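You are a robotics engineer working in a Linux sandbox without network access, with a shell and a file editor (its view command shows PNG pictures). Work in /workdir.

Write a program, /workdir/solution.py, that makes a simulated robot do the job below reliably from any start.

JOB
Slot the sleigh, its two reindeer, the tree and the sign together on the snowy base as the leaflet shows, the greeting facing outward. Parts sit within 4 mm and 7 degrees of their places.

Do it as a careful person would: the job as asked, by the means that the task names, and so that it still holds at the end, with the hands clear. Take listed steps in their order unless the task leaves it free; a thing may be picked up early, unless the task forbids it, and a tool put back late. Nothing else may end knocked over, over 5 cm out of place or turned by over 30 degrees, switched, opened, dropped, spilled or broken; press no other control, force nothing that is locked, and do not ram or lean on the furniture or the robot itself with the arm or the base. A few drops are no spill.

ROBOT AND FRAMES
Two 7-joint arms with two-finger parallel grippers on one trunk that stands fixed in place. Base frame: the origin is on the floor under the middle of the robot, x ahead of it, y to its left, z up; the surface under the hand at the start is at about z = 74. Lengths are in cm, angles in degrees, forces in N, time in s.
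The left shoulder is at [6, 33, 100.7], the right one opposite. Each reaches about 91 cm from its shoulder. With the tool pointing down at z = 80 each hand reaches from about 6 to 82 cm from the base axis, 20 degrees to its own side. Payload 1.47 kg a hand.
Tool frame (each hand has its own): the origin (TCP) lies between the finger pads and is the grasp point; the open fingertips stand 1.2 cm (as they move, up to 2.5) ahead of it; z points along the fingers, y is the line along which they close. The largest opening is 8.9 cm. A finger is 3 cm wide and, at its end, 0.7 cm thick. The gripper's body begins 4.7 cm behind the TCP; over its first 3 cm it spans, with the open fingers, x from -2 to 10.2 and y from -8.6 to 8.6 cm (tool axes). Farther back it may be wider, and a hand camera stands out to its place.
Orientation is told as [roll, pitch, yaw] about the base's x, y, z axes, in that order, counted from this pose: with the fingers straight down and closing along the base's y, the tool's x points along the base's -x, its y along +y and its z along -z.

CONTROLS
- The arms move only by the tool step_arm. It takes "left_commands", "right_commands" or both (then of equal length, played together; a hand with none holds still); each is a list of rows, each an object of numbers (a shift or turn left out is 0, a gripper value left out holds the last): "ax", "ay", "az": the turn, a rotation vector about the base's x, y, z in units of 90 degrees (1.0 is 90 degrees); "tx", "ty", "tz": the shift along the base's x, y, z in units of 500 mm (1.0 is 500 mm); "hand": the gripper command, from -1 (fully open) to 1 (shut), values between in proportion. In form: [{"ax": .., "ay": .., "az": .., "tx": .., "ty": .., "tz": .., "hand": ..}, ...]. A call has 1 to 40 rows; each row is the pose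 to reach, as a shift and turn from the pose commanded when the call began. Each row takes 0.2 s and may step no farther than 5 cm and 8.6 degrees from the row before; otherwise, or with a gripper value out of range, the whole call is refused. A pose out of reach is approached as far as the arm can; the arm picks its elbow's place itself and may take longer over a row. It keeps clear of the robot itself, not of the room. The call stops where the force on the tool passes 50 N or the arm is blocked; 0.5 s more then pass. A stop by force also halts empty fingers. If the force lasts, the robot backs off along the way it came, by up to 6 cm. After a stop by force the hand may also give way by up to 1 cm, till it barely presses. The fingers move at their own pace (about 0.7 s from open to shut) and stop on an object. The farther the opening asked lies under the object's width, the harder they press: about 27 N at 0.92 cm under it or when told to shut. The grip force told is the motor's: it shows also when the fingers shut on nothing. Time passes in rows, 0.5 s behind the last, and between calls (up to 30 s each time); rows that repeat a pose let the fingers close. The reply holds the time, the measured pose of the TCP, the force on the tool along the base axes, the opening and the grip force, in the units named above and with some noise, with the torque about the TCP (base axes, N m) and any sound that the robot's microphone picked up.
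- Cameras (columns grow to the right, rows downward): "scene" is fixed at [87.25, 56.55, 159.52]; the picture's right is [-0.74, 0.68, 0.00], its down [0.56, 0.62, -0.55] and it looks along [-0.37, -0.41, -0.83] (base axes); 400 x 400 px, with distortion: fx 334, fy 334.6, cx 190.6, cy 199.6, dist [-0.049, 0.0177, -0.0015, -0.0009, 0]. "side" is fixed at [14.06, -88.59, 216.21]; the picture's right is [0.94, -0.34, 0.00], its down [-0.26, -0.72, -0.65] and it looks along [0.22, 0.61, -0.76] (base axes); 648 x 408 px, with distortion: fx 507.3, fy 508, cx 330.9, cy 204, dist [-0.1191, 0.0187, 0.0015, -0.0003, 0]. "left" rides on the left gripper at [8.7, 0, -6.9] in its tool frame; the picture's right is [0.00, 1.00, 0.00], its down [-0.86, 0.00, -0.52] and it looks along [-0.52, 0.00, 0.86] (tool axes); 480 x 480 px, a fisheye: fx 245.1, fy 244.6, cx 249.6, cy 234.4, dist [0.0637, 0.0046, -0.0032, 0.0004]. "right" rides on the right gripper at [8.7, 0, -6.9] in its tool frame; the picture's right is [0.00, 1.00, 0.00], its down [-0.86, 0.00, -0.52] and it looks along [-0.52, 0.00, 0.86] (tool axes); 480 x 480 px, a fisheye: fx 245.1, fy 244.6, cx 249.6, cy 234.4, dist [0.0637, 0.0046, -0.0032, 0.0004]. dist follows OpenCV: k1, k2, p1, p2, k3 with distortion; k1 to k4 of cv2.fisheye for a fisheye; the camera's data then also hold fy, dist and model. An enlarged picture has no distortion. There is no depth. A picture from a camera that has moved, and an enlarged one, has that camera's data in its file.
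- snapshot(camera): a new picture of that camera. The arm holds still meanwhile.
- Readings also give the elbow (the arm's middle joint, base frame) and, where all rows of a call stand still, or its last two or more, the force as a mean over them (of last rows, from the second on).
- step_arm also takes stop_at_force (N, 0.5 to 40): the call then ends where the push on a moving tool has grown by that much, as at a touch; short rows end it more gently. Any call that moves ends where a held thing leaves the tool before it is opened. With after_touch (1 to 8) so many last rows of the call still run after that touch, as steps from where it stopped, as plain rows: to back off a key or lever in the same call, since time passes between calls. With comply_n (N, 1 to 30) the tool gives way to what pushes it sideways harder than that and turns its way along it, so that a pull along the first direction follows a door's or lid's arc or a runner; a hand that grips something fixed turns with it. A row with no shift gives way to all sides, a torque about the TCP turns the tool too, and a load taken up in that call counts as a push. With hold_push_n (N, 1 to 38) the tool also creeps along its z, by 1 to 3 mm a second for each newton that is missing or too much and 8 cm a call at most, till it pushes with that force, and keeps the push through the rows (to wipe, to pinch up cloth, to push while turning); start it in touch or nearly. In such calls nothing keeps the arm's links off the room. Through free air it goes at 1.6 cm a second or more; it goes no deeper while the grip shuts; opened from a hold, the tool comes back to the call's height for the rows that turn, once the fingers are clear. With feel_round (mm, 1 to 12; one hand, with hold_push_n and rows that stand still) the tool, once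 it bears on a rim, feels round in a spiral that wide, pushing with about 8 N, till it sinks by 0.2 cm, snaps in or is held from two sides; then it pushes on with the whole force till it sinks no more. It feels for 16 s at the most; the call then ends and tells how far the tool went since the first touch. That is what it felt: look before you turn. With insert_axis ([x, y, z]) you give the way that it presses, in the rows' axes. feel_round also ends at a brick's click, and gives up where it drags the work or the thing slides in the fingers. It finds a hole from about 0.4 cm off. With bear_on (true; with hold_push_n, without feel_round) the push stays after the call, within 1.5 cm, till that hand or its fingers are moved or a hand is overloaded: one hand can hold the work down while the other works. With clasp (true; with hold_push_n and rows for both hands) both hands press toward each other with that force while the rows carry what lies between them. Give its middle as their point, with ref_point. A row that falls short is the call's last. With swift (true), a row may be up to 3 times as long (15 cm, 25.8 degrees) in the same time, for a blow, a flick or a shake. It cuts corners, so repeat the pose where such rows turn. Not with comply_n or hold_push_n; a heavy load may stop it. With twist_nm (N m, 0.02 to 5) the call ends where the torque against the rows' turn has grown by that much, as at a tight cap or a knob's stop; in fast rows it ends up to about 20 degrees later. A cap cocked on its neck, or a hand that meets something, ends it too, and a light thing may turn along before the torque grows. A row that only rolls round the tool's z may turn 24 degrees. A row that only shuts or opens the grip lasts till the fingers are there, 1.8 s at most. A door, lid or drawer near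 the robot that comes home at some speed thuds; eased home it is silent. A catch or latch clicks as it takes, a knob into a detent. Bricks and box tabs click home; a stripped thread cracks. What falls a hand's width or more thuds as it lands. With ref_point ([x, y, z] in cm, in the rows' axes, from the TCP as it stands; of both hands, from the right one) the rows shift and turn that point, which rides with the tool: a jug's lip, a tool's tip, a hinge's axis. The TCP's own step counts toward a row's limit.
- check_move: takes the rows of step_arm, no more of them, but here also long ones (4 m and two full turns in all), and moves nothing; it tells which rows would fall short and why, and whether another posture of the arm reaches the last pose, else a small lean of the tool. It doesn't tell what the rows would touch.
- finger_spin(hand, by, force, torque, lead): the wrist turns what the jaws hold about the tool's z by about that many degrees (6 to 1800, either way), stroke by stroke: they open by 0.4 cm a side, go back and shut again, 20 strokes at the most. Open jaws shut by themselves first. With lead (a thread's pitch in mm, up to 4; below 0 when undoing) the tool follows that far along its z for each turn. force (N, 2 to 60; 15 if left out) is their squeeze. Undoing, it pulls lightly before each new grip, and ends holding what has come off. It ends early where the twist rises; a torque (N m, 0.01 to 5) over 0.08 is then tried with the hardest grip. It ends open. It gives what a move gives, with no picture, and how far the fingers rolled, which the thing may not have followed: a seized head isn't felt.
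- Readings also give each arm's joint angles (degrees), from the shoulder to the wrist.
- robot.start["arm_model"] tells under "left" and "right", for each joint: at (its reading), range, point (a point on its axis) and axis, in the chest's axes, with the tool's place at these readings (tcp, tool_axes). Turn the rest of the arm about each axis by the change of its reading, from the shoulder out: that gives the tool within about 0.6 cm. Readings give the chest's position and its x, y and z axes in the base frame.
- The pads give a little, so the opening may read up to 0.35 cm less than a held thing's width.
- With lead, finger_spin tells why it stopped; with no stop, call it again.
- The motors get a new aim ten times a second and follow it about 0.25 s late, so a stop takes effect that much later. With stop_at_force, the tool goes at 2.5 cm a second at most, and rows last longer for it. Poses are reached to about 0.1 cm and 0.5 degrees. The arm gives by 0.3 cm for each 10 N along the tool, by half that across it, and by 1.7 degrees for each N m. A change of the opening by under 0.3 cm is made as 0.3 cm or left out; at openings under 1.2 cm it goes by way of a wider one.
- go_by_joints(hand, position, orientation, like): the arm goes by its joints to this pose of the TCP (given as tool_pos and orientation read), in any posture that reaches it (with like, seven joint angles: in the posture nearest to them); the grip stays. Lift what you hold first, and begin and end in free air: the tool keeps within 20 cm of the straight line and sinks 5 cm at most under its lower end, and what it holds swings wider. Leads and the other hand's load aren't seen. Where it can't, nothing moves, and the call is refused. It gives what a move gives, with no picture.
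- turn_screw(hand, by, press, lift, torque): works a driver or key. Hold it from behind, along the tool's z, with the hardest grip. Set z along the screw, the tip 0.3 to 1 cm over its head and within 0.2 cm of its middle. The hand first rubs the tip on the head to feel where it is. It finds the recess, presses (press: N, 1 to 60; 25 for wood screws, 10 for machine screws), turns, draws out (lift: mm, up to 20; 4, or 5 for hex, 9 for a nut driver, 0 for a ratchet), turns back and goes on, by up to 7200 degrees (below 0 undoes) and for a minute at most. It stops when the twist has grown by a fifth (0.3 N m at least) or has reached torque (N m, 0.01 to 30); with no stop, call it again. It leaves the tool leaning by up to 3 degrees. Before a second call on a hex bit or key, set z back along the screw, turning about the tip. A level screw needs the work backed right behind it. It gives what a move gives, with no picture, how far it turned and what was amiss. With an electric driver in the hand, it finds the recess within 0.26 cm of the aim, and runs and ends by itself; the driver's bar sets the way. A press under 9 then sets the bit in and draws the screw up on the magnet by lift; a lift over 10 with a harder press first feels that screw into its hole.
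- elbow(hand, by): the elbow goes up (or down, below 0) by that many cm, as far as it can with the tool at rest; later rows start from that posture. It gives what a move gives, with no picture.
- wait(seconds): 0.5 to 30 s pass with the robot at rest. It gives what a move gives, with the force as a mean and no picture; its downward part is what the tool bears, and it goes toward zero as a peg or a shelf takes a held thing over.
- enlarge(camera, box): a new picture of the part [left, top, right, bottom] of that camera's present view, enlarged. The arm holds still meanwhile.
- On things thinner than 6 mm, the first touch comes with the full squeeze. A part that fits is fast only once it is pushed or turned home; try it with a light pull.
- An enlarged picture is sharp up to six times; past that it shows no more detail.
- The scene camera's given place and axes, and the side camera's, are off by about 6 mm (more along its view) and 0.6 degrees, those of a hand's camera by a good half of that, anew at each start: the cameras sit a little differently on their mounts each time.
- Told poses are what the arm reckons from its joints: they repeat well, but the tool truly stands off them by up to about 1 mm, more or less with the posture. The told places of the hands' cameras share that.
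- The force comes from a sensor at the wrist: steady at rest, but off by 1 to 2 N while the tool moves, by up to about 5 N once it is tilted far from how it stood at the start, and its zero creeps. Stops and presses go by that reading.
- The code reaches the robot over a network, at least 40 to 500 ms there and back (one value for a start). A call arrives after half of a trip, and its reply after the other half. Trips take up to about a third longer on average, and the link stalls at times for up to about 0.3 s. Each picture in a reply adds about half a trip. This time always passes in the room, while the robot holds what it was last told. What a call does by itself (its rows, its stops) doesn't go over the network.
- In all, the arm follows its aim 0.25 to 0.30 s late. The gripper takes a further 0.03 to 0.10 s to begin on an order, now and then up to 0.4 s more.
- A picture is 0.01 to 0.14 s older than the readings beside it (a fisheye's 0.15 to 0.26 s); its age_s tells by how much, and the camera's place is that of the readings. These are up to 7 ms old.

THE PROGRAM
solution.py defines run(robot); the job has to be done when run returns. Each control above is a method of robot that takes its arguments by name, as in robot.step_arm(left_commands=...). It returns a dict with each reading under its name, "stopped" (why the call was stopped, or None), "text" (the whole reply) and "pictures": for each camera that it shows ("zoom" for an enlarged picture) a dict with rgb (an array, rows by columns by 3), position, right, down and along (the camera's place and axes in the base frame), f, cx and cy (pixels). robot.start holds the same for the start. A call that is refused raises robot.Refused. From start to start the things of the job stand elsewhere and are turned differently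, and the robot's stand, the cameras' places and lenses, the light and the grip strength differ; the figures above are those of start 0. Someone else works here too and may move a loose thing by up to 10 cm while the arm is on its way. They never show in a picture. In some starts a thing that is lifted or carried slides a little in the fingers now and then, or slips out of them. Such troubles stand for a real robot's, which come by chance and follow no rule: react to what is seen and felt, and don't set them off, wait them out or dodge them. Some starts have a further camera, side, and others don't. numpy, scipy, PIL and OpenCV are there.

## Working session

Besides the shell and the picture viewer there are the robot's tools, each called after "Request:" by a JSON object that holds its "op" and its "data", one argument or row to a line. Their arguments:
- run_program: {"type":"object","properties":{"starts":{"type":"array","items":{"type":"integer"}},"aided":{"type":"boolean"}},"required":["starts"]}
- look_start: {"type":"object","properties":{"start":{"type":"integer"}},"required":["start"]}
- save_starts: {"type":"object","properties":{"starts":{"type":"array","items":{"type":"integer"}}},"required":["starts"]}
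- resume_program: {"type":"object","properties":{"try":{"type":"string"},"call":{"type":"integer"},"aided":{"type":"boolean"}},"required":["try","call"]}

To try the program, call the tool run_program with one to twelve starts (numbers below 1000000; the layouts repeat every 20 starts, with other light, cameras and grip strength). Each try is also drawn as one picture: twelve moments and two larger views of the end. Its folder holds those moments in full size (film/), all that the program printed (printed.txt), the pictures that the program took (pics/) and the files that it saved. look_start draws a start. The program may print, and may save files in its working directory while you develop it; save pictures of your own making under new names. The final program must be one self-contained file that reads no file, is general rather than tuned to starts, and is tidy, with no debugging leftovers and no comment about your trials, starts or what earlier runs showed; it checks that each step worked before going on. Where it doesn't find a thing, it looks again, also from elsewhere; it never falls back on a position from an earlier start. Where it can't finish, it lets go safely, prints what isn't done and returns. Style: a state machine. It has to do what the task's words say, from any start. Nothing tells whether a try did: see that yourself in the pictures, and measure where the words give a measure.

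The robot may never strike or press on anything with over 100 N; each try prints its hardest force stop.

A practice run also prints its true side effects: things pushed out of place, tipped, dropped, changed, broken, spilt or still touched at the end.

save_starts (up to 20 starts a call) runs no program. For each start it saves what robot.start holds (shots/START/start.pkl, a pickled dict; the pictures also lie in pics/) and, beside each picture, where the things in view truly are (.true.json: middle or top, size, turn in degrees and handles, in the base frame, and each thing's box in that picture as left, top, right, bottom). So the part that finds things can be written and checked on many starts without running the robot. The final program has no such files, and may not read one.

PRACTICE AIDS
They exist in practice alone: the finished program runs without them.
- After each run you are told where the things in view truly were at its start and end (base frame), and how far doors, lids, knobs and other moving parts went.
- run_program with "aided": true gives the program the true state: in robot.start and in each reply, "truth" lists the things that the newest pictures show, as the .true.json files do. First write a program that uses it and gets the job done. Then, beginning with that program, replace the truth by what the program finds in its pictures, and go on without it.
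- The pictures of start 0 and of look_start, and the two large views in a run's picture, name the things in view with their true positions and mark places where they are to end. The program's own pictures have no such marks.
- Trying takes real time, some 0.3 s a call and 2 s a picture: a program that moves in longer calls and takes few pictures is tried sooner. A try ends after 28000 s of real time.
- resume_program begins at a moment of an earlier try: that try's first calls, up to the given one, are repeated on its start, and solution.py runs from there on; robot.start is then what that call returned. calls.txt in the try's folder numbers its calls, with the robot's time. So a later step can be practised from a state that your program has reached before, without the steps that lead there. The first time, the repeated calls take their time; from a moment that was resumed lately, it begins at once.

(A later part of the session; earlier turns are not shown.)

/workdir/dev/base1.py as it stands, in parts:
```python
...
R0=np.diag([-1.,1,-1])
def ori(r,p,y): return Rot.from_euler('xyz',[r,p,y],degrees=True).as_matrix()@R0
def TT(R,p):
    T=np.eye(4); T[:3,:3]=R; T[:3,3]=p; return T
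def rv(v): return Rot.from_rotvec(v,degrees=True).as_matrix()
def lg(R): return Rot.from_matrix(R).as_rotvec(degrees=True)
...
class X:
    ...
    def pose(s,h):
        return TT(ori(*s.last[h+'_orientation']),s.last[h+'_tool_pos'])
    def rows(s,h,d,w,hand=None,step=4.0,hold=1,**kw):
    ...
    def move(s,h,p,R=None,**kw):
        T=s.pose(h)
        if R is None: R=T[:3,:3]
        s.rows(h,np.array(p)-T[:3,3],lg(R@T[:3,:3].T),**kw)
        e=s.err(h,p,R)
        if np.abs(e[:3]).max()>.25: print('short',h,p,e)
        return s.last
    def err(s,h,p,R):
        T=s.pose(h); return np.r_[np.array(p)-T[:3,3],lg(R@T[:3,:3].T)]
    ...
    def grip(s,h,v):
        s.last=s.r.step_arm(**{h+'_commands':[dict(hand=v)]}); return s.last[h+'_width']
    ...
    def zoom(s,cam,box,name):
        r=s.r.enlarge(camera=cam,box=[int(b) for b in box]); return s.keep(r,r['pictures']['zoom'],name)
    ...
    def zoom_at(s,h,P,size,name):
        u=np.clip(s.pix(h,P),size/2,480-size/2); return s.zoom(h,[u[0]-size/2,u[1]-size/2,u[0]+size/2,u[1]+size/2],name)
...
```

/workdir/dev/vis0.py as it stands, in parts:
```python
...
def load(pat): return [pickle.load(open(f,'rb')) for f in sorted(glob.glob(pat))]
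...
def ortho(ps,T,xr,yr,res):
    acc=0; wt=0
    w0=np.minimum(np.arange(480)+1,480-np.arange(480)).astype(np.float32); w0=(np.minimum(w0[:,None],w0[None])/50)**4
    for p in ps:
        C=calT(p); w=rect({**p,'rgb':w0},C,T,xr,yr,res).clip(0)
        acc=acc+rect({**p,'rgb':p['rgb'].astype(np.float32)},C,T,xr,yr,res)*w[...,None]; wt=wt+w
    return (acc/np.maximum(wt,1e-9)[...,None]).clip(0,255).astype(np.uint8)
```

```bash
cd /workdir; python3 - <<'EOF'
import sys; sys.path.insert(0,'/workdir/dev')
from vis0 import *
o=pickle.load(open('tmp/outl.pkl','rb'))
def show(P,eps=.03): print('  ',' '.join('%.2f,%.2f'%tuple(a) for a in cv2.approxPolyDP((P*1000).astype(np.int32)[:,None],eps*1000,True)[:,0]/1000))
P=o['wall'][0]
m=(P[:,1]<-3.9)&(P[:,1]>-4.5)&(abs(P[:,0]+.3)<2.8); a=np.polyfit(P[m,0],P[m,1],1); print(a,np.degrees(a[0]))
R=rv([0,0,-np.degrees(a[0])])[:2,:2]; Q=P@R.T
m=(Q[:,1]<Q[:,1].min()+.7)&(Q[:,1]>Q[:,1].min()+.3); xs=Q[m,0]; cl=[xs[abs(xs-c)<.3].mean() for c in(-5.3,-3.5,2.7,4.5)]; print(cl,np.diff(cl))
org=np.array([np.mean(cl),np.median(Q[Q[:,1]<Q[:,1].min()+.06,1])])
for c in o['wall']: show(c@R.T-org)
P=o['antler'][0]; show(P-[-.02,-2.295],.035)
ps=load('runs/007_start0/p*_seat.pkl'); im=ortho(ps,TT(rv([0,0,-104.2]),[41.15,-14.6,76.4]),(-3.5,3.5),(-3,3),.01)
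f=im.astype(np.float32); m=((f[...,0]-f[...,2])/(f[...,0]+25)>.3)&(f[...,0]>50)
cs,_=cv2.findContours(m.astype(np.uint8),cv2.RETR_CCOMP,cv2.CHAIN_APPROX_NONE)
for c in cs:
    if cv2.contourArea(c)>500: r=cv2.minAreaRect(c); print(np.array(r[0])*.01-[3.5,3],np.array(r[1])*.01,r[2])
B=TT(rv([0.08,-0.1,-1.196]),[53.779,12.215,75.615])
ps=load('runs/007_start0/p*_treeend.pkl'); im2=ortho(ps,B,(-20,-5),(-8,8),.01)
m=im2.mean(2)<60
cs,_=cv2.findContours(m.astype(np.uint8),cv2.RETR_CCOMP,cv2.CHAIN_APPROX_NONE)
for c in cs:
    if cv2.contourArea(c)>500: r=cv2.minAreaRect(c); print(np.array(r[0])*[.01,-.01]+[-20,8],np.array(r[1])*.01,r[2])
g=im2.mean(2); print(g[700:900,70:130:3].mean(0).round()); print(g[70:130:3,500:900].mean(1).round()); print(g[1470:1530:3,500:900].mean(1).round())
L=TT(rv([0,0,-95.7]),[56.133,44.274,0]); Rr=TT(rv([0,0,-104.18]),[48.028,-16.368,0])
a=ortho(load('runs/007_start0/p*_lrack.pkl'),L@TT(np.eye(3),[0,0,75.3]),(-13,13),(-16,16),.04)
b=ortho(load('runs/007_start0/p*_rrack.pkl'),Rr@TT(np.eye(3),[0,0,75.3]),(-13,13),(-13,19),.04)
im=np.hstack([a,b]); im=(255*(im/255.)**.7).astype(np.uint8)
cv2.imwrite('tmp/a.png',im[:,:,::-1])
EOF
```

```text
[-0.012 -4.194] -0.6781363711958501
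[np.float64(-5.580280665875108), np.float64(-3.740172833010326), np.float64(2.452221952240712), np.float64(4.247832901940095)] [1.84  6.192 1.796]
   -8.28,9.59 -8.31,9.24 -8.27,9.04 -8.15,8.79 -8.01,8.61 -7.74,8.43 -7.13,8.28 -7.07,8.23 -6.50,5.87 -6.25,5.14 -5.97,4.54 -5.76,4.20 -5.41,3.82 -5.04,3.53 -4.45,3.15 -4.83,2.59 -5.32,2.06 -5.64,1.83 -6.30,1.49 -6.73,1.49 -6.88,1.74 -7.05,1.85 -7.20,1.89 -7.51,1.80 -7.71,1.55 -7.74,1.30 -7.65,1.09 -7.43,0.91 -7.31,0.87 -4.97,0.89 -4.93,0.85 -4.92,0.20 -4.83,0.06 -4.74,-0.01 -3.24,0.04 -3.08,0.26 -3.09,0.90 -3.00,0.93 3.10,0.96 3.11,0.26 3.25,0.10 4.77,0.09 4.90,0.25 4.93,0.96 6.67,0.98 6.74,1.03 7.30,1.06 7.98,1.21 8.67,1.55 8.72,1.90 9.01,1.98 9.02,2.29 9.38,2.36 9.46,2.51 9.57,3.00 9.56,3.27 9.46,3.66 9.30,3.91 9.12,4.08 8.83,4.25 8.53,4.33 8.07,4.30 7.83,4.16 7.57,3.81 7.40,3.44 7.38,3.24 7.49,3.02 7.75,2.91 7.94,2.94 8.10,3.06 8.15,3.15 8.27,3.65 8.37,3.75 8.71,3.64 8.85,3.50 8.93,3.31 8.94,2.89 8.72,2.40 8.37,2.06 7.84,1.81 7.31,1.68 6.45,1.62 6.37,1.65 5.63,2.29 5.03,3.10 5.06,3.19 5.64,3.56 6.13,4.04 6.38,4.43 6.58,4.91 6.99,6.20 7.09,6.87 7.05,7.11 6.94,7.31 6.76,7.51 6.53,7.64 6.32,7.70 6.10,7.69 5.34,7.43 5.33,7.29 5.21,7.09 5.22,5.64 5.18,5.59 4.93,5.58 4.89,5.62 4.89,7.01 4.75,7.26 4.57,7.20 4.31,7.02 3.81,6.52 3.48,6.27 3.06,6.11 2.55,6.06 2.42,5.87 2.43,4.09 2.13,4.11 2.10,5.83 1.96,6.06 -1.44,6.04 -1.59,5.76 -1.56,4.10 -1.84,4.05 -1.91,5.85 -2.04,6.03 -2.52,6.09 -2.86,6.23 -3.15,6.43 -3.41,6.75 -3.91,7.79 -4.20,8.13 -4.48,8.28 -4.61,8.10 -4.60,6.35 -4.71,6.30 -4.91,6.33 -4.92,8.12 -5.05,8.30 -5.05,8.50 -5.35,8.69 -5.57,8.93 -5.94,9.59 -6.31,10.00 -6.74,10.25 -7.04,10.30 -7.37,10.29 -7.69,10.20 -7.95,10.04 -8.16,9.82
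   0.97,2.56 1.18,2.77 1.42,2.86 1.70,2.90 1.96,2.84 2.29,2.65 3.01,1.98 3.51,1.61 1.30,1.57 1.13,1.85 0.98,2.21
   -0.39,2.55 -0.36,2.42 -0.39,2.17 -0.68,1.56 -2.92,1.56 -2.50,1.88 -1.71,2.63 -1.47,2.78 -1.22,2.86 -0.87,2.86 -0.60,2.76
   3.56,3.05 3.63,3.08 4.44,3.06 5.15,2.08 5.60,1.61 4.35,1.59 3.72,1.94 3.34,2.26
   2.45,3.06 3.12,3.07 3.01,2.60
   -0.28,3.05 0.87,3.05 0.63,2.78 0.54,2.49 0.56,2.17 0.80,1.58 -0.20,1.57 0.02,2.20 0.04,2.50 -0.03,2.76
   -2.42,2.56 -2.54,3.04 -1.86,3.02 -2.33,2.59
   -2.98,3.00 -2.75,2.21 -3.14,1.90 -3.77,1.53 -5.20,1.51 -4.55,2.12 -3.88,3.01 -3.38,3.04
   0.26,5.35 0.32,5.32 0.49,4.95 0.92,4.88 0.64,4.57 0.68,4.11 0.31,4.29 -0.04,4.11 -0.15,4.12 -0.07,4.56 -0.38,4.87 0.05,4.96
   -2.82,5.47 -2.80,5.33 -2.90,4.76 -3.10,4.36 -3.39,4.11 -3.96,3.88 -3.98,3.95 -3.58,4.25 -3.33,4.53 -2.88,5.44
   6.27,6.99 6.35,6.90 6.36,5.85 6.29,5.52 6.14,5.10 5.67,4.34 5.64,4.42 6.03,5.69 6.16,6.90 6.21,6.98
   -7.08,9.52 -6.78,9.36 -6.47,9.10 -6.25,8.81 -6.08,8.47 -5.88,7.84 -5.76,7.15 -5.71,6.22 -5.74,5.86 -5.80,5.89 -6.05,7.26 -6.37,8.34 -6.68,8.99 -7.10,9.46
   -2.23,4.53 -2.30,4.30 -2.31,3.70 -2.23,3.19 -2.12,2.94 -2.23,2.95 -2.20,2.98 -2.33,3.44 -2.40,3.25 -2.51,3.48 -2.62,3.56 -2.81,3.54 -2.90,3.40 -2.83,3.08 -2.51,2.69 -2.15,2.58 -2.27,2.54 -1.98,2.48 -1.87,2.36 -1.84,2.39 -1.97,2.55 -1.86,2.52 -1.36,1.84 -1.43,1.89 -1.46,1.85 -1.25,1.58 -1.31,1.49 -1.11,1.51 -1.36,1.81 -1.33,1.86 -1.14,1.64 -0.87,1.46 -0.89,1.41 -1.57,1.43 -1.70,1.31 -1.71,1.13 -1.60,1.03 -1.05,0.89 -1.00,0.79 -0.94,0.79 -0.91,0.92 -0.84,0.89 -0.83,0.15 -0.88,0.03 -0.84,0.07 -0.28,0.03 -0.15,0.23 -0.14,0.63 -0.04,0.66 -0.15,0.73 -0.09,0.76 -0.15,0.80 0.14,0.85 0.18,0.36 0.14,0.23 0.27,0.10 0.26,0.03 0.82,0.01 0.85,0.85 1.32,0.98 1.38,1.27 1.67,1.32 1.54,1.42 0.90,1.45 1.38,1.88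 1.90,2.51 2.35,2.57 2.60,2.71 2.90,3.23 2.88,3.44 2.79,3.50 2.63,3.50 2.50,3.39 2.37,3.08 2.27,2.99 2.13,2.96 2.23,3.24 2.31,3.74 2.25,4.45 2.08,4.52 1.93,4.40 1.80,3.52 1.65,3.16 1.36,2.76 1.21,3.38 0.94,3.83 0.77,4.01 0.56,3.95 0.52,3.76 0.80,3.12 0.86,2.69 0.91,2.69 0.92,2.30 0.14,1.74 -0.14,1.74 -0.89,2.35 -0.81,2.98 -0.49,3.74 -0.51,3.93 -0.71,4.03 -0.87,3.92 -1.19,3.38 -1.32,2.77 -1.37,2.73 -1.42,2.78 -1.34,3.12 -1.41,3.07 -1.40,2.99 -1.56,3.09 -1.82,3.67 -1.89,4.43 -2.04,4.56
[0.1   0.065] [5.58 4.65] 0.0
[-1.877  0.08 ] [1.503 0.404] 89.52254486083984
[2.06  0.025] [0.42 1.47] 0.0
[-18.036  -7.023] [1.392 2.171] 8.785299301147461
[-10.959  -6.998] [2.335 1.549] 78.63019561767578
[-6.585 -2.58 ] [0.3  1.83] 90.0
[-5.07  -1.065] [1.03 0.12] 90.0
[-15.1     1.308] [0.304 1.822] 89.60486602783203
[-15.55   1.27] [0.76 0.2 ] -0.0
[-6.58   2.415] [0.29 1.82] 90.0
[-6.97  2.36] [1.02 0.14] 0.0
[174. 173. 173. 172. 171. 170. 170. 169. 168. 168. 168. 168. 169. 201. 219. 220. 225. 230. 234. 237.]
[157. 156. 155. 155. 154. 153. 153. 152. 151. 150. 149. 147. 154. 172. 171. 178. 185. 192. 197. 199.]
[131. 131. 131. 130. 130. 130. 130. 130. 129. 126. 123. 119. 118. 112.  87.  85.  86.  87.  87.  87.]
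```

View /workdir/tmp/a.png

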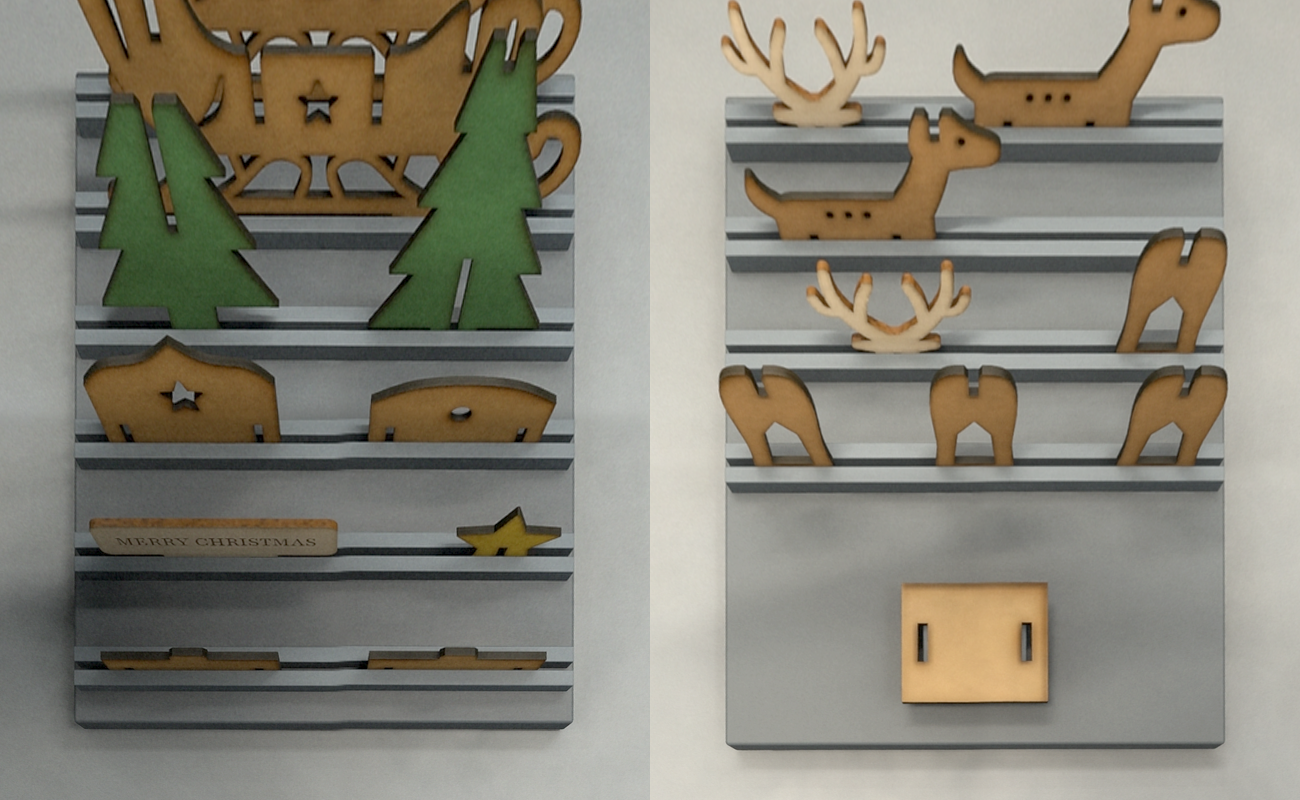

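```bash
cd /workdir; cat dev/base1.py > solution.py; cat >> solution.py <<'EOF'
def app(T,P): return np.asarray(P,float)@T[:3,:3].T+T[:3,3]
def run(robot):
    x=X(robot); h='left'
    L=TT(rv([0,0,-95.7]),[56.133,44.274,75.3]); B=TT(rv([0,0,-1.196]),[53.779,12.215,75.615])@TT(np.eye(3),[0.01,-.043,0])
    x.move('right',[42,-20,100],ori(0,0,0))
    def st(tag,T):
        r=x.last; e=np.linalg.inv(T)@x.pose(h); print('  ',tag,(e[:3,3]*[10,10,-10]).round(1),lg(e[:3,:3]).round(1),'F',(T[:3,:3].T@r[h+'_wrist_force']*[1,1,-1]).round(1),r[h+'_wrist_torque'],r['t'],[l for l in r['text'].split('\n') if not l.startswith(('left','right','chest','t:'))])
    def go(T,**kw): x.move(h,T[:3,3],T[:3,:3],**kw)
    def up(T,d,y=0): return TT(T[:3,:3],T[:3,3]+[0,0,d]+T[:3,1]*y)
    def fine(T,n=5):
        for i in range(n):
            e=x.err(h,T[:3,3],T[:3,:3]); l=T[:3,:3].T@e[:3]
            if abs(l[1])<.016 and abs(l[0])<.05 and abs(e[3:]).max()<.25: break
            x.rows(h,e[:3],e[3:],hold=0)
    def pick(u,v,gx,tip):
        G=TT(R0,[gx,0,tip+2.5]); T=L@TT(np.eye(3),[u,v,0])@G
        x.move(h,np.r_[x.pose(h)[:2,3],95],hand=.7); go(up(T,95-T[2,3])); go(T,step=2.5); fine(T,1); st('pre',T); x.grip(h,1); st('grip',T)
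        Gm=np.linalg.inv(L@TT(np.eye(3),[u,v,0]))@x.pose(h); G=TT(rv([0,lg(Gm[:3,:3]@R0.T)[1],0])@R0,Gm[:3,3]*[1,0,1])
        go(up(T,95-T[2,3]),step=2); return G
    def down(T,d,f):
        x.last=robot.step_arm(**{h+'_commands':[dict(tz=-d*i/4/50) for i in range(1,5)]},stop_at_force=f)
    G=pick(-.5,6.6,.3,4.3)
    T=B@TT(np.eye(3),[-2.6,2.5,-.9])@G
    go(up(T,12)); go(up(T,1.3))
    for off in (.15,.1,.06,.04,-.04,-.07,0):
        go(up(T,1.1,off)); fine(up(T,1.1,off)); st('hover %.2f'%off,T); down(T,.6,3); st('down',T)
    go(up(T,1.1,.15)); down(T,.6,2); st('touch',T)
    x.last=robot.step_arm(left_commands=[{}]*2,hold_push_n=10,feel_round=3); st('feel',T)
    for i in range(4): x.rows(h,np.array([0,0,-.15]),np.zeros(3),stop_at_force=15); st('push',T)
    x.grip(h,.7); st('open',T); go(up(T,8))
    G=pick(-.5,11,.3,4.3)
    T=B@TT(np.eye(3),[-2.6,-2.5,-.9])@G
    go(up(T,12)); go(up(T,1.1,.1)); down(T,.6,2); st('touch',T)
    y=T[:3,1]
    x.last=robot.step_arm(left_commands=[{}]*3,hold_push_n=3); st('hold',T)
    for i in range(4):
        x.last=robot.step_arm(left_commands=[dict(tx=-y[0]*k*.025/50,ty=-y[1]*k*.025/50) for k in (1,2)],hold_push_n=3); st('slide',T)
    for i in range(8): x.rows(h,np.array([0,0,-.15]),np.zeros(3),stop_at_force=15); st('push',T)
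    for i in range(3): x.rows(h,np.array([0,0,.2]),np.zeros(3),stop_at_force=15); st('pull',T)
    down(T,1,15); st('push',T)
    x.grip(h,.7); st('open',T); go(up(T,8))
    for u,bx in((-5,-4.3),(5,-.3)):
        G=pick(u,-11,0,1.0)
        T=B@TT(rv([0,0,-90]),[bx,0,2.1])@G
        go(up(T,12)); go(up(T,3.3)); fine(up(T,3.3)); st('hover',T)
        x.zoom(h,[170,120,330,300],'hover')
        for i in range(12): x.rows(h,np.array([0,0,-.3]),np.zeros(3),stop_at_force=8,hold=0); st('push',T)
        x.grip(h,.7); st('open',T); go(up(T,8))
    x.move(h,[47,22,90],ori(0,-10,-70)); x.zoom_at(h,app(B,[-2.6,0,3]),140,'res')
    x.move(h,[45,12.3,90],ori(0,0,0)); x.zoom_at(h,app(B,[-2.6,0,3]),140,'res')
EOF
```

```text
(no output)
```

Request:
{"op": "run_program", "data": {
  "starts": [0]
}}

```text
start 0: the program ran to its end; ended at 183 s after 155 calls; force stops 0; side effects: none; picture: runs/008_start0/film.png
truly, at the start (base frame, cm): snowy base middle [53.9, 12.2, 74.8], turned -1.0 degrees; sleigh wall middle [62.7, 43.4, 80.5], turned -96.0 degrees; seat bearer middle [45.7, 50.3, 76.5], turned -96.0 degrees; sleigh wall middle [67.1, 43.0, 80.5], turned -96.0 degrees; seat bearer middle [44.7, 40.4, 76.5], turned -96.0 degrees; sleigh backrest middle [54.4, 49.5, 78.1], turned -96.0 degrees; sleigh dashboard middle [53.4, 39.5, 77.3], turned -96.0 degrees; sleigh seat middle [41.2, -14.6, 76.3], turned -104.0 degrees; short tree half middle [58.8, 49.0, 79.6], turned -96.0 degrees; tall tree half middle [57.8, 39.1, 80.3], turned -96.0 degrees; tree star middle [48.9, 38.2, 77.2], turned -96.0 degrees; greeting sign middle [50.0, 48.9, 76.8], turned -96.0 degrees; reindeer body middle [57.5, -15.0, 77.9], turned -104.0 degrees; reindeer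 leg piece middle [49.7, -9.6, 78.2], turned -104.0 degrees; reindeer leg piece middle [48.0, -16.4, 78.2], turned -104.0 degrees; antler piece middle [53.0, -14.5, 77.6], turned -104.0 degrees
truly, at the end (base frame, cm): snowy base middle [53.9, 12.2, 74.8], turned -1.0 degrees; sleigh wall middle [51.9, 14.7, 79.9], turned -1.0 degrees; seat bearer middle [49.5, 12.3, 78.9], turned -91.0 degrees; sleigh wall middle [51.9, 9.7, 79.9], turned -1.0 degrees; seat bearer middle [53.5, 12.2, 78.9], turned -91.0 degrees; sleigh backrest middle [54.3, 49.5, 78.1], turned -95.0 degrees; sleigh dashboard middle [53.3, 39.5, 77.3], turned -95.0 degrees; sleigh seat middle [41.2, -14.6, 76.3], turned -104.0 degrees; short tree half middle [58.7, 49.1, 79.6], turned -95.0 degrees; tall tree half middle [57.7, 39.1, 80.3], turned -95.0 degrees; tree star middle [48.8, 38.2, 77.2], turned -95.0 degrees; greeting sign middle [49.8, 48.9, 76.8], turned -95.0 degrees; reindeer body middle [57.5, -15.0, 77.9], turned -104.0 degrees; reindeer leg piece middle [49.7, -9.6, 78.2], turned -104.0 degrees; reindeer leg piece middle [48.0, -16.4, 78.2], turned -104.0 degrees; antler piece middle [53.0, -14.5, 77.6], turned -104.0 degrees
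0.   0.1] [-0.06, 0.0, 0.01] 137.5 []
   push [ 0.2 -0.4 23.8] [0.2 0.2 0.1] F [0.3 0.2 0.2] [-0.04, -0.01, 0.02] 138.3 []
   push [ 0.2 -0.4 20.7] [0.2 0.2 0.1] F [ 0.3 -0.1  0.1] [-0.04, 0.0, 0.01] 139.1 []
   push [ 0.2 -0.4 17.7] [0.2 0.2 0.1] F [0.2 0.1 0.1] [-0.03, -0.01, 0.01] 139.9 []
   push [ 0.6 -0.1 14.3] [0.2 0.2 0.1] F [ 0.3 -0.2  0.1] [-0.04, -0.02, 0.01] 140.7 []
   push [-0.1 -0.4 11.1] [0.2 0.2 0.1] F [ 0.3 -0.1 -0. ] [-0.04, 0.0, 0.0] 141.5 []
   push [ 0.1 -0.3  9. ] [0.2 0.2 0.1] F [ 0.3 -0.   0.1] [-0.05, 0.01, 0.0] 142.3 []
   push [ 0.3 -0.2  5.5] [0.2 0.2 0.1] F [ 0.2 -0.2  0.2] [-0.03, -0.03, 0.01] 143.1 []
   push [ 0.1 -0.2  2.4] [0.2 0.2 0.1] F [ 0.3 -0.2 -0. ] [-0.05, -0.01, 0.01] 143.9 []
   push [-0.4 -0.5  0.1] [0.2 0.2 0.1] F [ 0.3 -0.   0.1] [-0.03, 0.0, 0.01] 144.7 []
   push [-0.6 -0.3 -0.2] [0.2 0.  0.2] F [ 0.9 -2.5  6.6] [-0.1, 0.03, -0.01] 145.5 []
   open [-0.7 -0.4 -0.2] [0.2 0.2 0.1] F [ 0.4 -0.1  0.2] [-0.05, 0.01, 0.01] 147.0 []
short left [49.488 12.225 89.235] [ 0.018 -0.065  0.325  0.    -0.    -0.396]
   pre [-0.2 -0.3  0.1] [-0.1 -0.4 -0.3] F [ 0.1 -0.3 -0. ] [-0.02, -0.04, 0.01] 155.0 []
   grip [-0.2 -0.2  0.1] [-0.1 -0.4 -0.2] F [ 0.3 -0.2 -0.1] [-0.05, -0.02, -0.05] 156.0 []
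   hover [-0.2 -0.1 33.4] [ 0.  -0.2  0. ] F [ 0.2 -0.2  0.2] [-0.03, -0.01, 0.0] 166.4 []
   push [-0.3  0.1 30.2] [-0.1 -0.2  0. ] F [ 0.2 -0.3  0.2] [-0.01, -0.03, 0.0] 167.3 []
   push [-0.3  0.2 27.6] [ 0.  -0.2  0. ] F [ 0.2 -0.2  0.1] [-0.03, -0.02, 0.01] 168.1 []
   push [-0.2  0.1 24.4] [ 0.  -0.2  0. ] F [ 0.1 -0.2  0.3] [-0.01, -0.02, 0.0] 168.9 []
   push [-0.1  0.3 21.3] [ 0.  -0.1  0. ] F [ 0.1 -0.1  0.2] [-0.02, 0.0, 0.0] 169.8 []
   push [-0.3  0.1 18.3] [ 0.  -0.1  0. ] F [ 0.2 -0.2  0.1] [-0.03, -0.01, 0.01] 170.6 []
   push [-0.1  0.4 15. ] [ 0.  -0.1  0. ] F [ 0.2 -0.2  0. ] [-0.03, -0.02, 0.01] 171.4 []
   push [-0.3  0.3 12.1] [-0.1 -0.2  0. ] F [ 0.1 -0.   0.3] [0.0, 0.01, 0.01] 172.2 []
   push [-0.2  0.3 10. ] [ 0.  -0.2  0. ] F [ 0.1 -0.3  0.3] [-0.02, -0.05, 0.0] 173.0 []
   push [0.  0.5 6.6] [ 0.  -0.2  0. ] F [ 0.3 -0.2  0.1] [-0.04, -0.01, 0.0] 173.8 []
   push [0.  0.4 3.3] [ 0.  -0.1  0. ] F [ 0.2 -0.2  0.1] [-0.03, -0.01, 0.01] 174.6 []
   push [-0.   0.4  0. ] [ 0.  -0.1  0. ] F [ 0.1 -0.1  0.2] [-0.01, 0.0, 0.0] 175.4 []
   push [-0.2  0.6 -0.3] [ 0.  -0.   0.1] F [ 0.5 -2.5  6.1] [0.07, 0.04, 0.0] 176.2 []
   open [-0.2  0.5 -0.3] [ 0.  -0.1  0. ] F [ 0.1 -0.3  0.3] [-0.01, -0.02, 0.0] 177.6 []
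```

```bash
cd /workdir; grep -v STOPPED runs/008_start0/printed.txt | sed 's/the force on the tool changed by as much as was asked.*got/STOP/' | cut -c1-330 | head -60
```

```text
   pre [ 0.6 -0.2  0.1] [ 0.1 -0.1  0. ] F [0.  0.  0.1] [0.0, -0.01, 0.0] 9.4 []
   grip [ 0.5  0.6 -0.1] [-0.  -0.1 -0. ] F [-0.   0.8  0.3] [0.02, -0.03, -0.05] 10.4 []
   hover 0.15 [ 0.6  1.1 10.4] [0.1 0.  0.3] F [-0.1  0.  -0.1] [0.01, 0.01, 0.01] 24.3 []
   down [0.4 0.6 7.5] [0.1 0.  0.2] F [ 0.1 -0.4  0.5] [-0.04, 0.01, 0.02] 25.9 ["stopped in row 4 (left hand): STOP"]
   hover 0.10 [ 0.2 -0.  10.7] [-0.3 -0.5 -0.3] F [-0.2  0.3 -0.1] [-0.06, 0.03, 0.0] 30.9 []
   down [ 0.  -0.3  7.2] [-0.2 -0.4 -0.2] F [ 0.2 -0.5 -0.1] [-0.02, 0.0, -0.02] 32.5 ["stopped in row 4 (left hand): STOP"]
   hover 0.06 [-0.3  1.1 10.1] [-0.6 -0.   0.3] F [-0.1  0.  -0.2] [0.0, 0.02, 0.0] 37.6 []
   down [-0.8  1.2  8.4] [-0.6 -0.1  0.3] F [ 0.2 -0.1  0.3] [-0.01, -0.04, 0.0] 39.0 ["stopped in row 4 (left hand): STOP"]
   hover 0.04 [-0.5  0.9 10.4] [-0.2  0.3  0.2] F [ 0.1 -0.2 -0.2] [0.03, -0.01, 0.01] 44.0 []
   down [-0.3  0.   7. ] [-0.1  0.3  0.3] F [ 0.3 -0.6  0.3] [-0.03, 0.0, -0.02] 45.6 ["stopped in row 4 (left hand): STOP"]
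   hover -0.04 [ 0.8 -0.  10.5] [ 0.2 -0.  -0.2] F [-0.2 -0.1 -0.4] [0.02, 0.03, 0.0] 50.7 []
   down [ 0.8 -0.3  5.2] [ 0.1 -0.1 -0.1] F [-0.2  0.9  0.4] [0.05, -0.06, -0.05] 52.1 []
   hover -0.07 [-0.1  0.5  9.9] [ 0.2 -0.  -0.2] F [ 0.1 -0.1  0. ] [0.01, -0.01, 0.0] 57.1 []
   down [-0.5  0.2  7.1] [ 0.2 -0.  -0.2] F [ 0.1 -0.3 -0.2] [-0.01, 0.01, -0.02] 58.6 ["stopped in row 4 (left hand): STOP"]
   hover 0.00 [-0.2  0.3 11.3] [0.2 0.  0.3] F [ 0.2  0.2 -0.1] [-0.02, -0.03, 0.02] 63.6 []
   down [-0.4  0.3  7.2] [0.2 0.1 0.3] F [0.4 0.3 0.1] [-0.02, 0.0, 0.01] 65.2 ["stopped in row 4 (left hand): STOP"]
   touch [0.  1.3 8.5] [-0.2 -0.3 -0.2] F [0.1 0.3 0.2] [-0.03, -0.02, 0.0] 67.5 ["stopped in row 4 (left hand): STOP"]
   feel [ 1.4  0.1 -1. ] [ 0.6 -0.4  0.2] F [-0.7 -0.4  0.4] [-0.02, -0.11, 0.03] 72.0 ['the left tool went since the first touch: [-0.17, -0.1, -0.93]', 'stopped in row 2 (left hand): it sank and bears again, or is held from two sides; the commanded pose is now the measured one']
   push [ 0.9 -0.  -1. ] [ 0.6 -0.5  0.2] F [-0.4 -0.2  3.6] [0.01, 0.16, 0.02] 73.0 []
   push [ 0.7  0.2 -1. ] [ 0.6 -0.5  0.2] F [3.9 0.  8.5] [0.02, 0.17, 0.02] 74.0 []
   push [ 0.7  0.1 -1. ] [ 0.6 -0.4  0.2] F [ 4.9  0.3 10.7] [0.01, 0.19, 0.01] 75.0 []
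   push [ 0.7  0.1 -1. ] [ 0.6 -0.4  0.1] F [ 6.2  0.2 13.9] [0.06, -0.06, 0.01] 76.0 []
   open [ 0.8  0.2 -1. ] [ 0.5 -0.4  0.2] F [ 0.1 -0.1  0.1] [0.01, 0.0, 0.0] 77.9 []
short left [51.493 14.72  89.505] [ 0.023 -0.04   0.565  0.002  0.1    0.004]
   pre [-0.2  0.4  0.1] [-0.3 -0.1 -0.1] F [ 0.1 -0.2 -0. ] [-0.02, -0.01, 0.0] 86.7 []
   grip [-0.1  0.1  0.1] [-0.3 -0.1 -0. ] F [ 0.1 -0.8 -0. ] [-0.01, 0.04, -0.05] 87.9 []
   touch [-0.4  1.1  8.4] [0.  0.1 0.2] F [ 0.3 -0.2  0.1] [-0.06, -0.01, -0.01] 96.0 ["stopped in row 4 (left hand): STOP"]
   hold [-0.5  0.4  7.7] [ 0.  -0.   0.1] F [ 1.7 -0.1  3.9] [-0.06, -0.03, 0.0] 97.3 []
   slide [-0.5  0.4  7.7] [ 0.  -0.   0.1] F [ 1.9 -0.2  3.9] [-0.06, -0.06, 0.0] 98.3 []
   slide [-0.5  0.4  7.7] [ 0.  -0.   0.2] F [ 1.  -0.1  2.6] [-0.04, -0.05, 0.0] 99.3 []
   slide [ 0.  -0.2  6.5] [0.  0.1 0.1] F [ 0.   0.1 -0.3] [-0.05, 0.03, -0.01] 100.3 []
   slide [-0.1 -0.9  3.5] [-0.1  0.2  0.1] F [0.8 0.4 0.3] [-0.02, 0.06, 0.01] 101.3 []
   push [ 0.  -0.7  2.5] [-0.1  0.1  0.1] F [0.5 0.1 0.1] [0.0, 0.02, 0.01] 102.3 []
   push [-0.1 -0.7  0.2] [-0.1  0.1  0.1] F [ 0.1  0.3 -0.2] [-0.04, 0.0, 0.0] 103.3 []
   push [-0.2 -1.  -0.3] [-0.2  0.2  0.1] F [2.4 1.3 1.7] [0.05, 0.12, 0.02] 104.3 []
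   push [ 0.1 -0.9 -0.3] [-0.1  0.1  0.1] F [2.9 1.  4.1] [0.0, 0.01, 0.02] 105.3 []
   push [ 0.2 -0.9 -0.4] [-0.1 -0.   0.1] F [4.2 1.1 6.5] [0.02, -0.02, 0.02] 106.3 []
   push [ 0.2 -1.1 -0.4] [-0.2 -0.   0.1] F [ 8.4  2.1 11.6] [0.11, -0.05, 0.01] 107.3 []
   push [ 0.2 -1.  -0.5] [-0.1 -0.   0.1] F [ 6.5  1.6 12.1] [0.06, -0.12, -0.01] 108.3 []
   push [ 0.1 -0.9 -0.5] [0.  0.1 0.1] F [ 8.9  1.8 16.8] [0.06, 0.01, 0.0] 109.3 []
   pull [ 0.1 -0.9 -0.5] [0.  0.1 0.1] F [ 6.4  1.6 12. ] [0.03, -0.11, 0.0] 110.3 []
   pull [ 0.1 -0.9 -0.6] [-0.1  0.1  0.1] F [4.  1.1 7. ] [0.04, -0.24, 0.01] 111.3 []
   pull [ 0.1 -0.8 -0.6] [-0.1  0.1  0.1] F [1.4 1.  4.2] [0.01, 0.24, 0.02] 112.4 []
   push [ 0.  -0.8 -0.7] [0.  0.1 0.1] F [0.5 0.5 0.5] [-0.04, -0.03, 0.01] 113.8 ["stopped in row 4 (left hand): STOP"]
   open [ 0.  -0.8 -0.8] [-0.1  0.1  0.1] F [0.1 0.1 0.1] [-0.02, 0.0, 0.02] 114.8 []
   pre [-0.3 -0.7  0.1] [-0.5  0.  -0. ] F [ 0.4 -0.1  0.1] [-0.05, 0.0, 0.01] 123.8 []
   grip [-0.4 -0.5  0.2] [-0.5  0.  -0. ] F [0.2 0.4 0.4] [-0.08, -0.04, -0.01] 124.8 []
   hover [-0.  -0.1 32.6] [0.2 0.2 0.1] F [ 0.1 -0.2  0.1] [-0.02, -0.03, 0.01] 135.8 []
   push [-0.1 -0.1 29.5] [0.2 0.2 0.1] F [ 0.3 -0.4  0.1] [-0.05, -0.05, 0.01] 136.7 []
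   push [ 0.6 -0.6 27.3] [0.2 0.2 0.1] F [ 0.4 -0.   0.1] [-0.06, 0.0, 0.01] 137.5 []
   push [ 0.2 -0.4 23.8] [0.2 0.2 0.1] F [0.3 0.2 0.2] [-0.04, -0.01, 0.02] 138.3 []
   push [ 0.2 -0.4 20.7] [0.2 0.2 0.1] F [ 0.3 -0.1  0.1] [-0.04, 0.0, 0.01] 139.1 []
   push [ 0.2 -0.4 17.7] [0.2 0.2 0.1] F [0.2 0.1 0.1] [-0.03, -0.01, 0.01] 139.9 []
   push [ 0.6 -0.1 14.3] [0.2 0.2 0.1] F [ 0.3 -0.2  0.1] [-0.04, -0.02, 0.01] 140.7 []
   push [-0.1 -0.4 11.1] [0.2 0.2 0.1] F [ 0.3 -0.1 -0. ] [-0.04, 0.0, 0.0] 141.5 []
   push [ 0.1 -0.3  9. ] [0.2 0.2 0.1] F [ 0.3 -0.   0.1] [-0.05, 0.01, 0.0] 142.3 []
   push [ 0.3 -0.2  5.5] [0.2 0.2 0.1] F [ 0.2 -0.2  0.2] [-0.03, -0.03, 0.01] 143.1 []
   push [ 0.1 -0.2  2.4] [0.2 0.2 0.1] F [ 0.3 -0.2 -0. ] [-0.05, -0.01, 0.01] 143.9 []
   push [-0.4 -0.5  0.1] [0.2 0.2 0.1] F [ 0.3 -0.   0.1] [-0.03, 0.0, 0.01] 144.7 []
   push [-0.6 -0.3 -0.2] [0.2 0.  0.2] F [ 0.9 -2.5  6.6] [-0.1, 0.03, -0.01] 145.5 []
```

```bash
cd /workdir; python3 - <<'EOF'
import sys; sys.path.insert(0,'/workdir/dev')
from vis0 import *
ps=load('runs/008_start0/p*.pkl')
cv2.imwrite('tmp/a.png',np.hstack([p['rgb'][:,:,::-1] for p in ps]))
ps=load('runs/007_start0/p*held*.pkl')
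cv2.imwrite('tmp/b.png',np.hstack([p['rgb'][:,190:330,::-1] for p in ps]))
EOF
```

```text
(no output)
```

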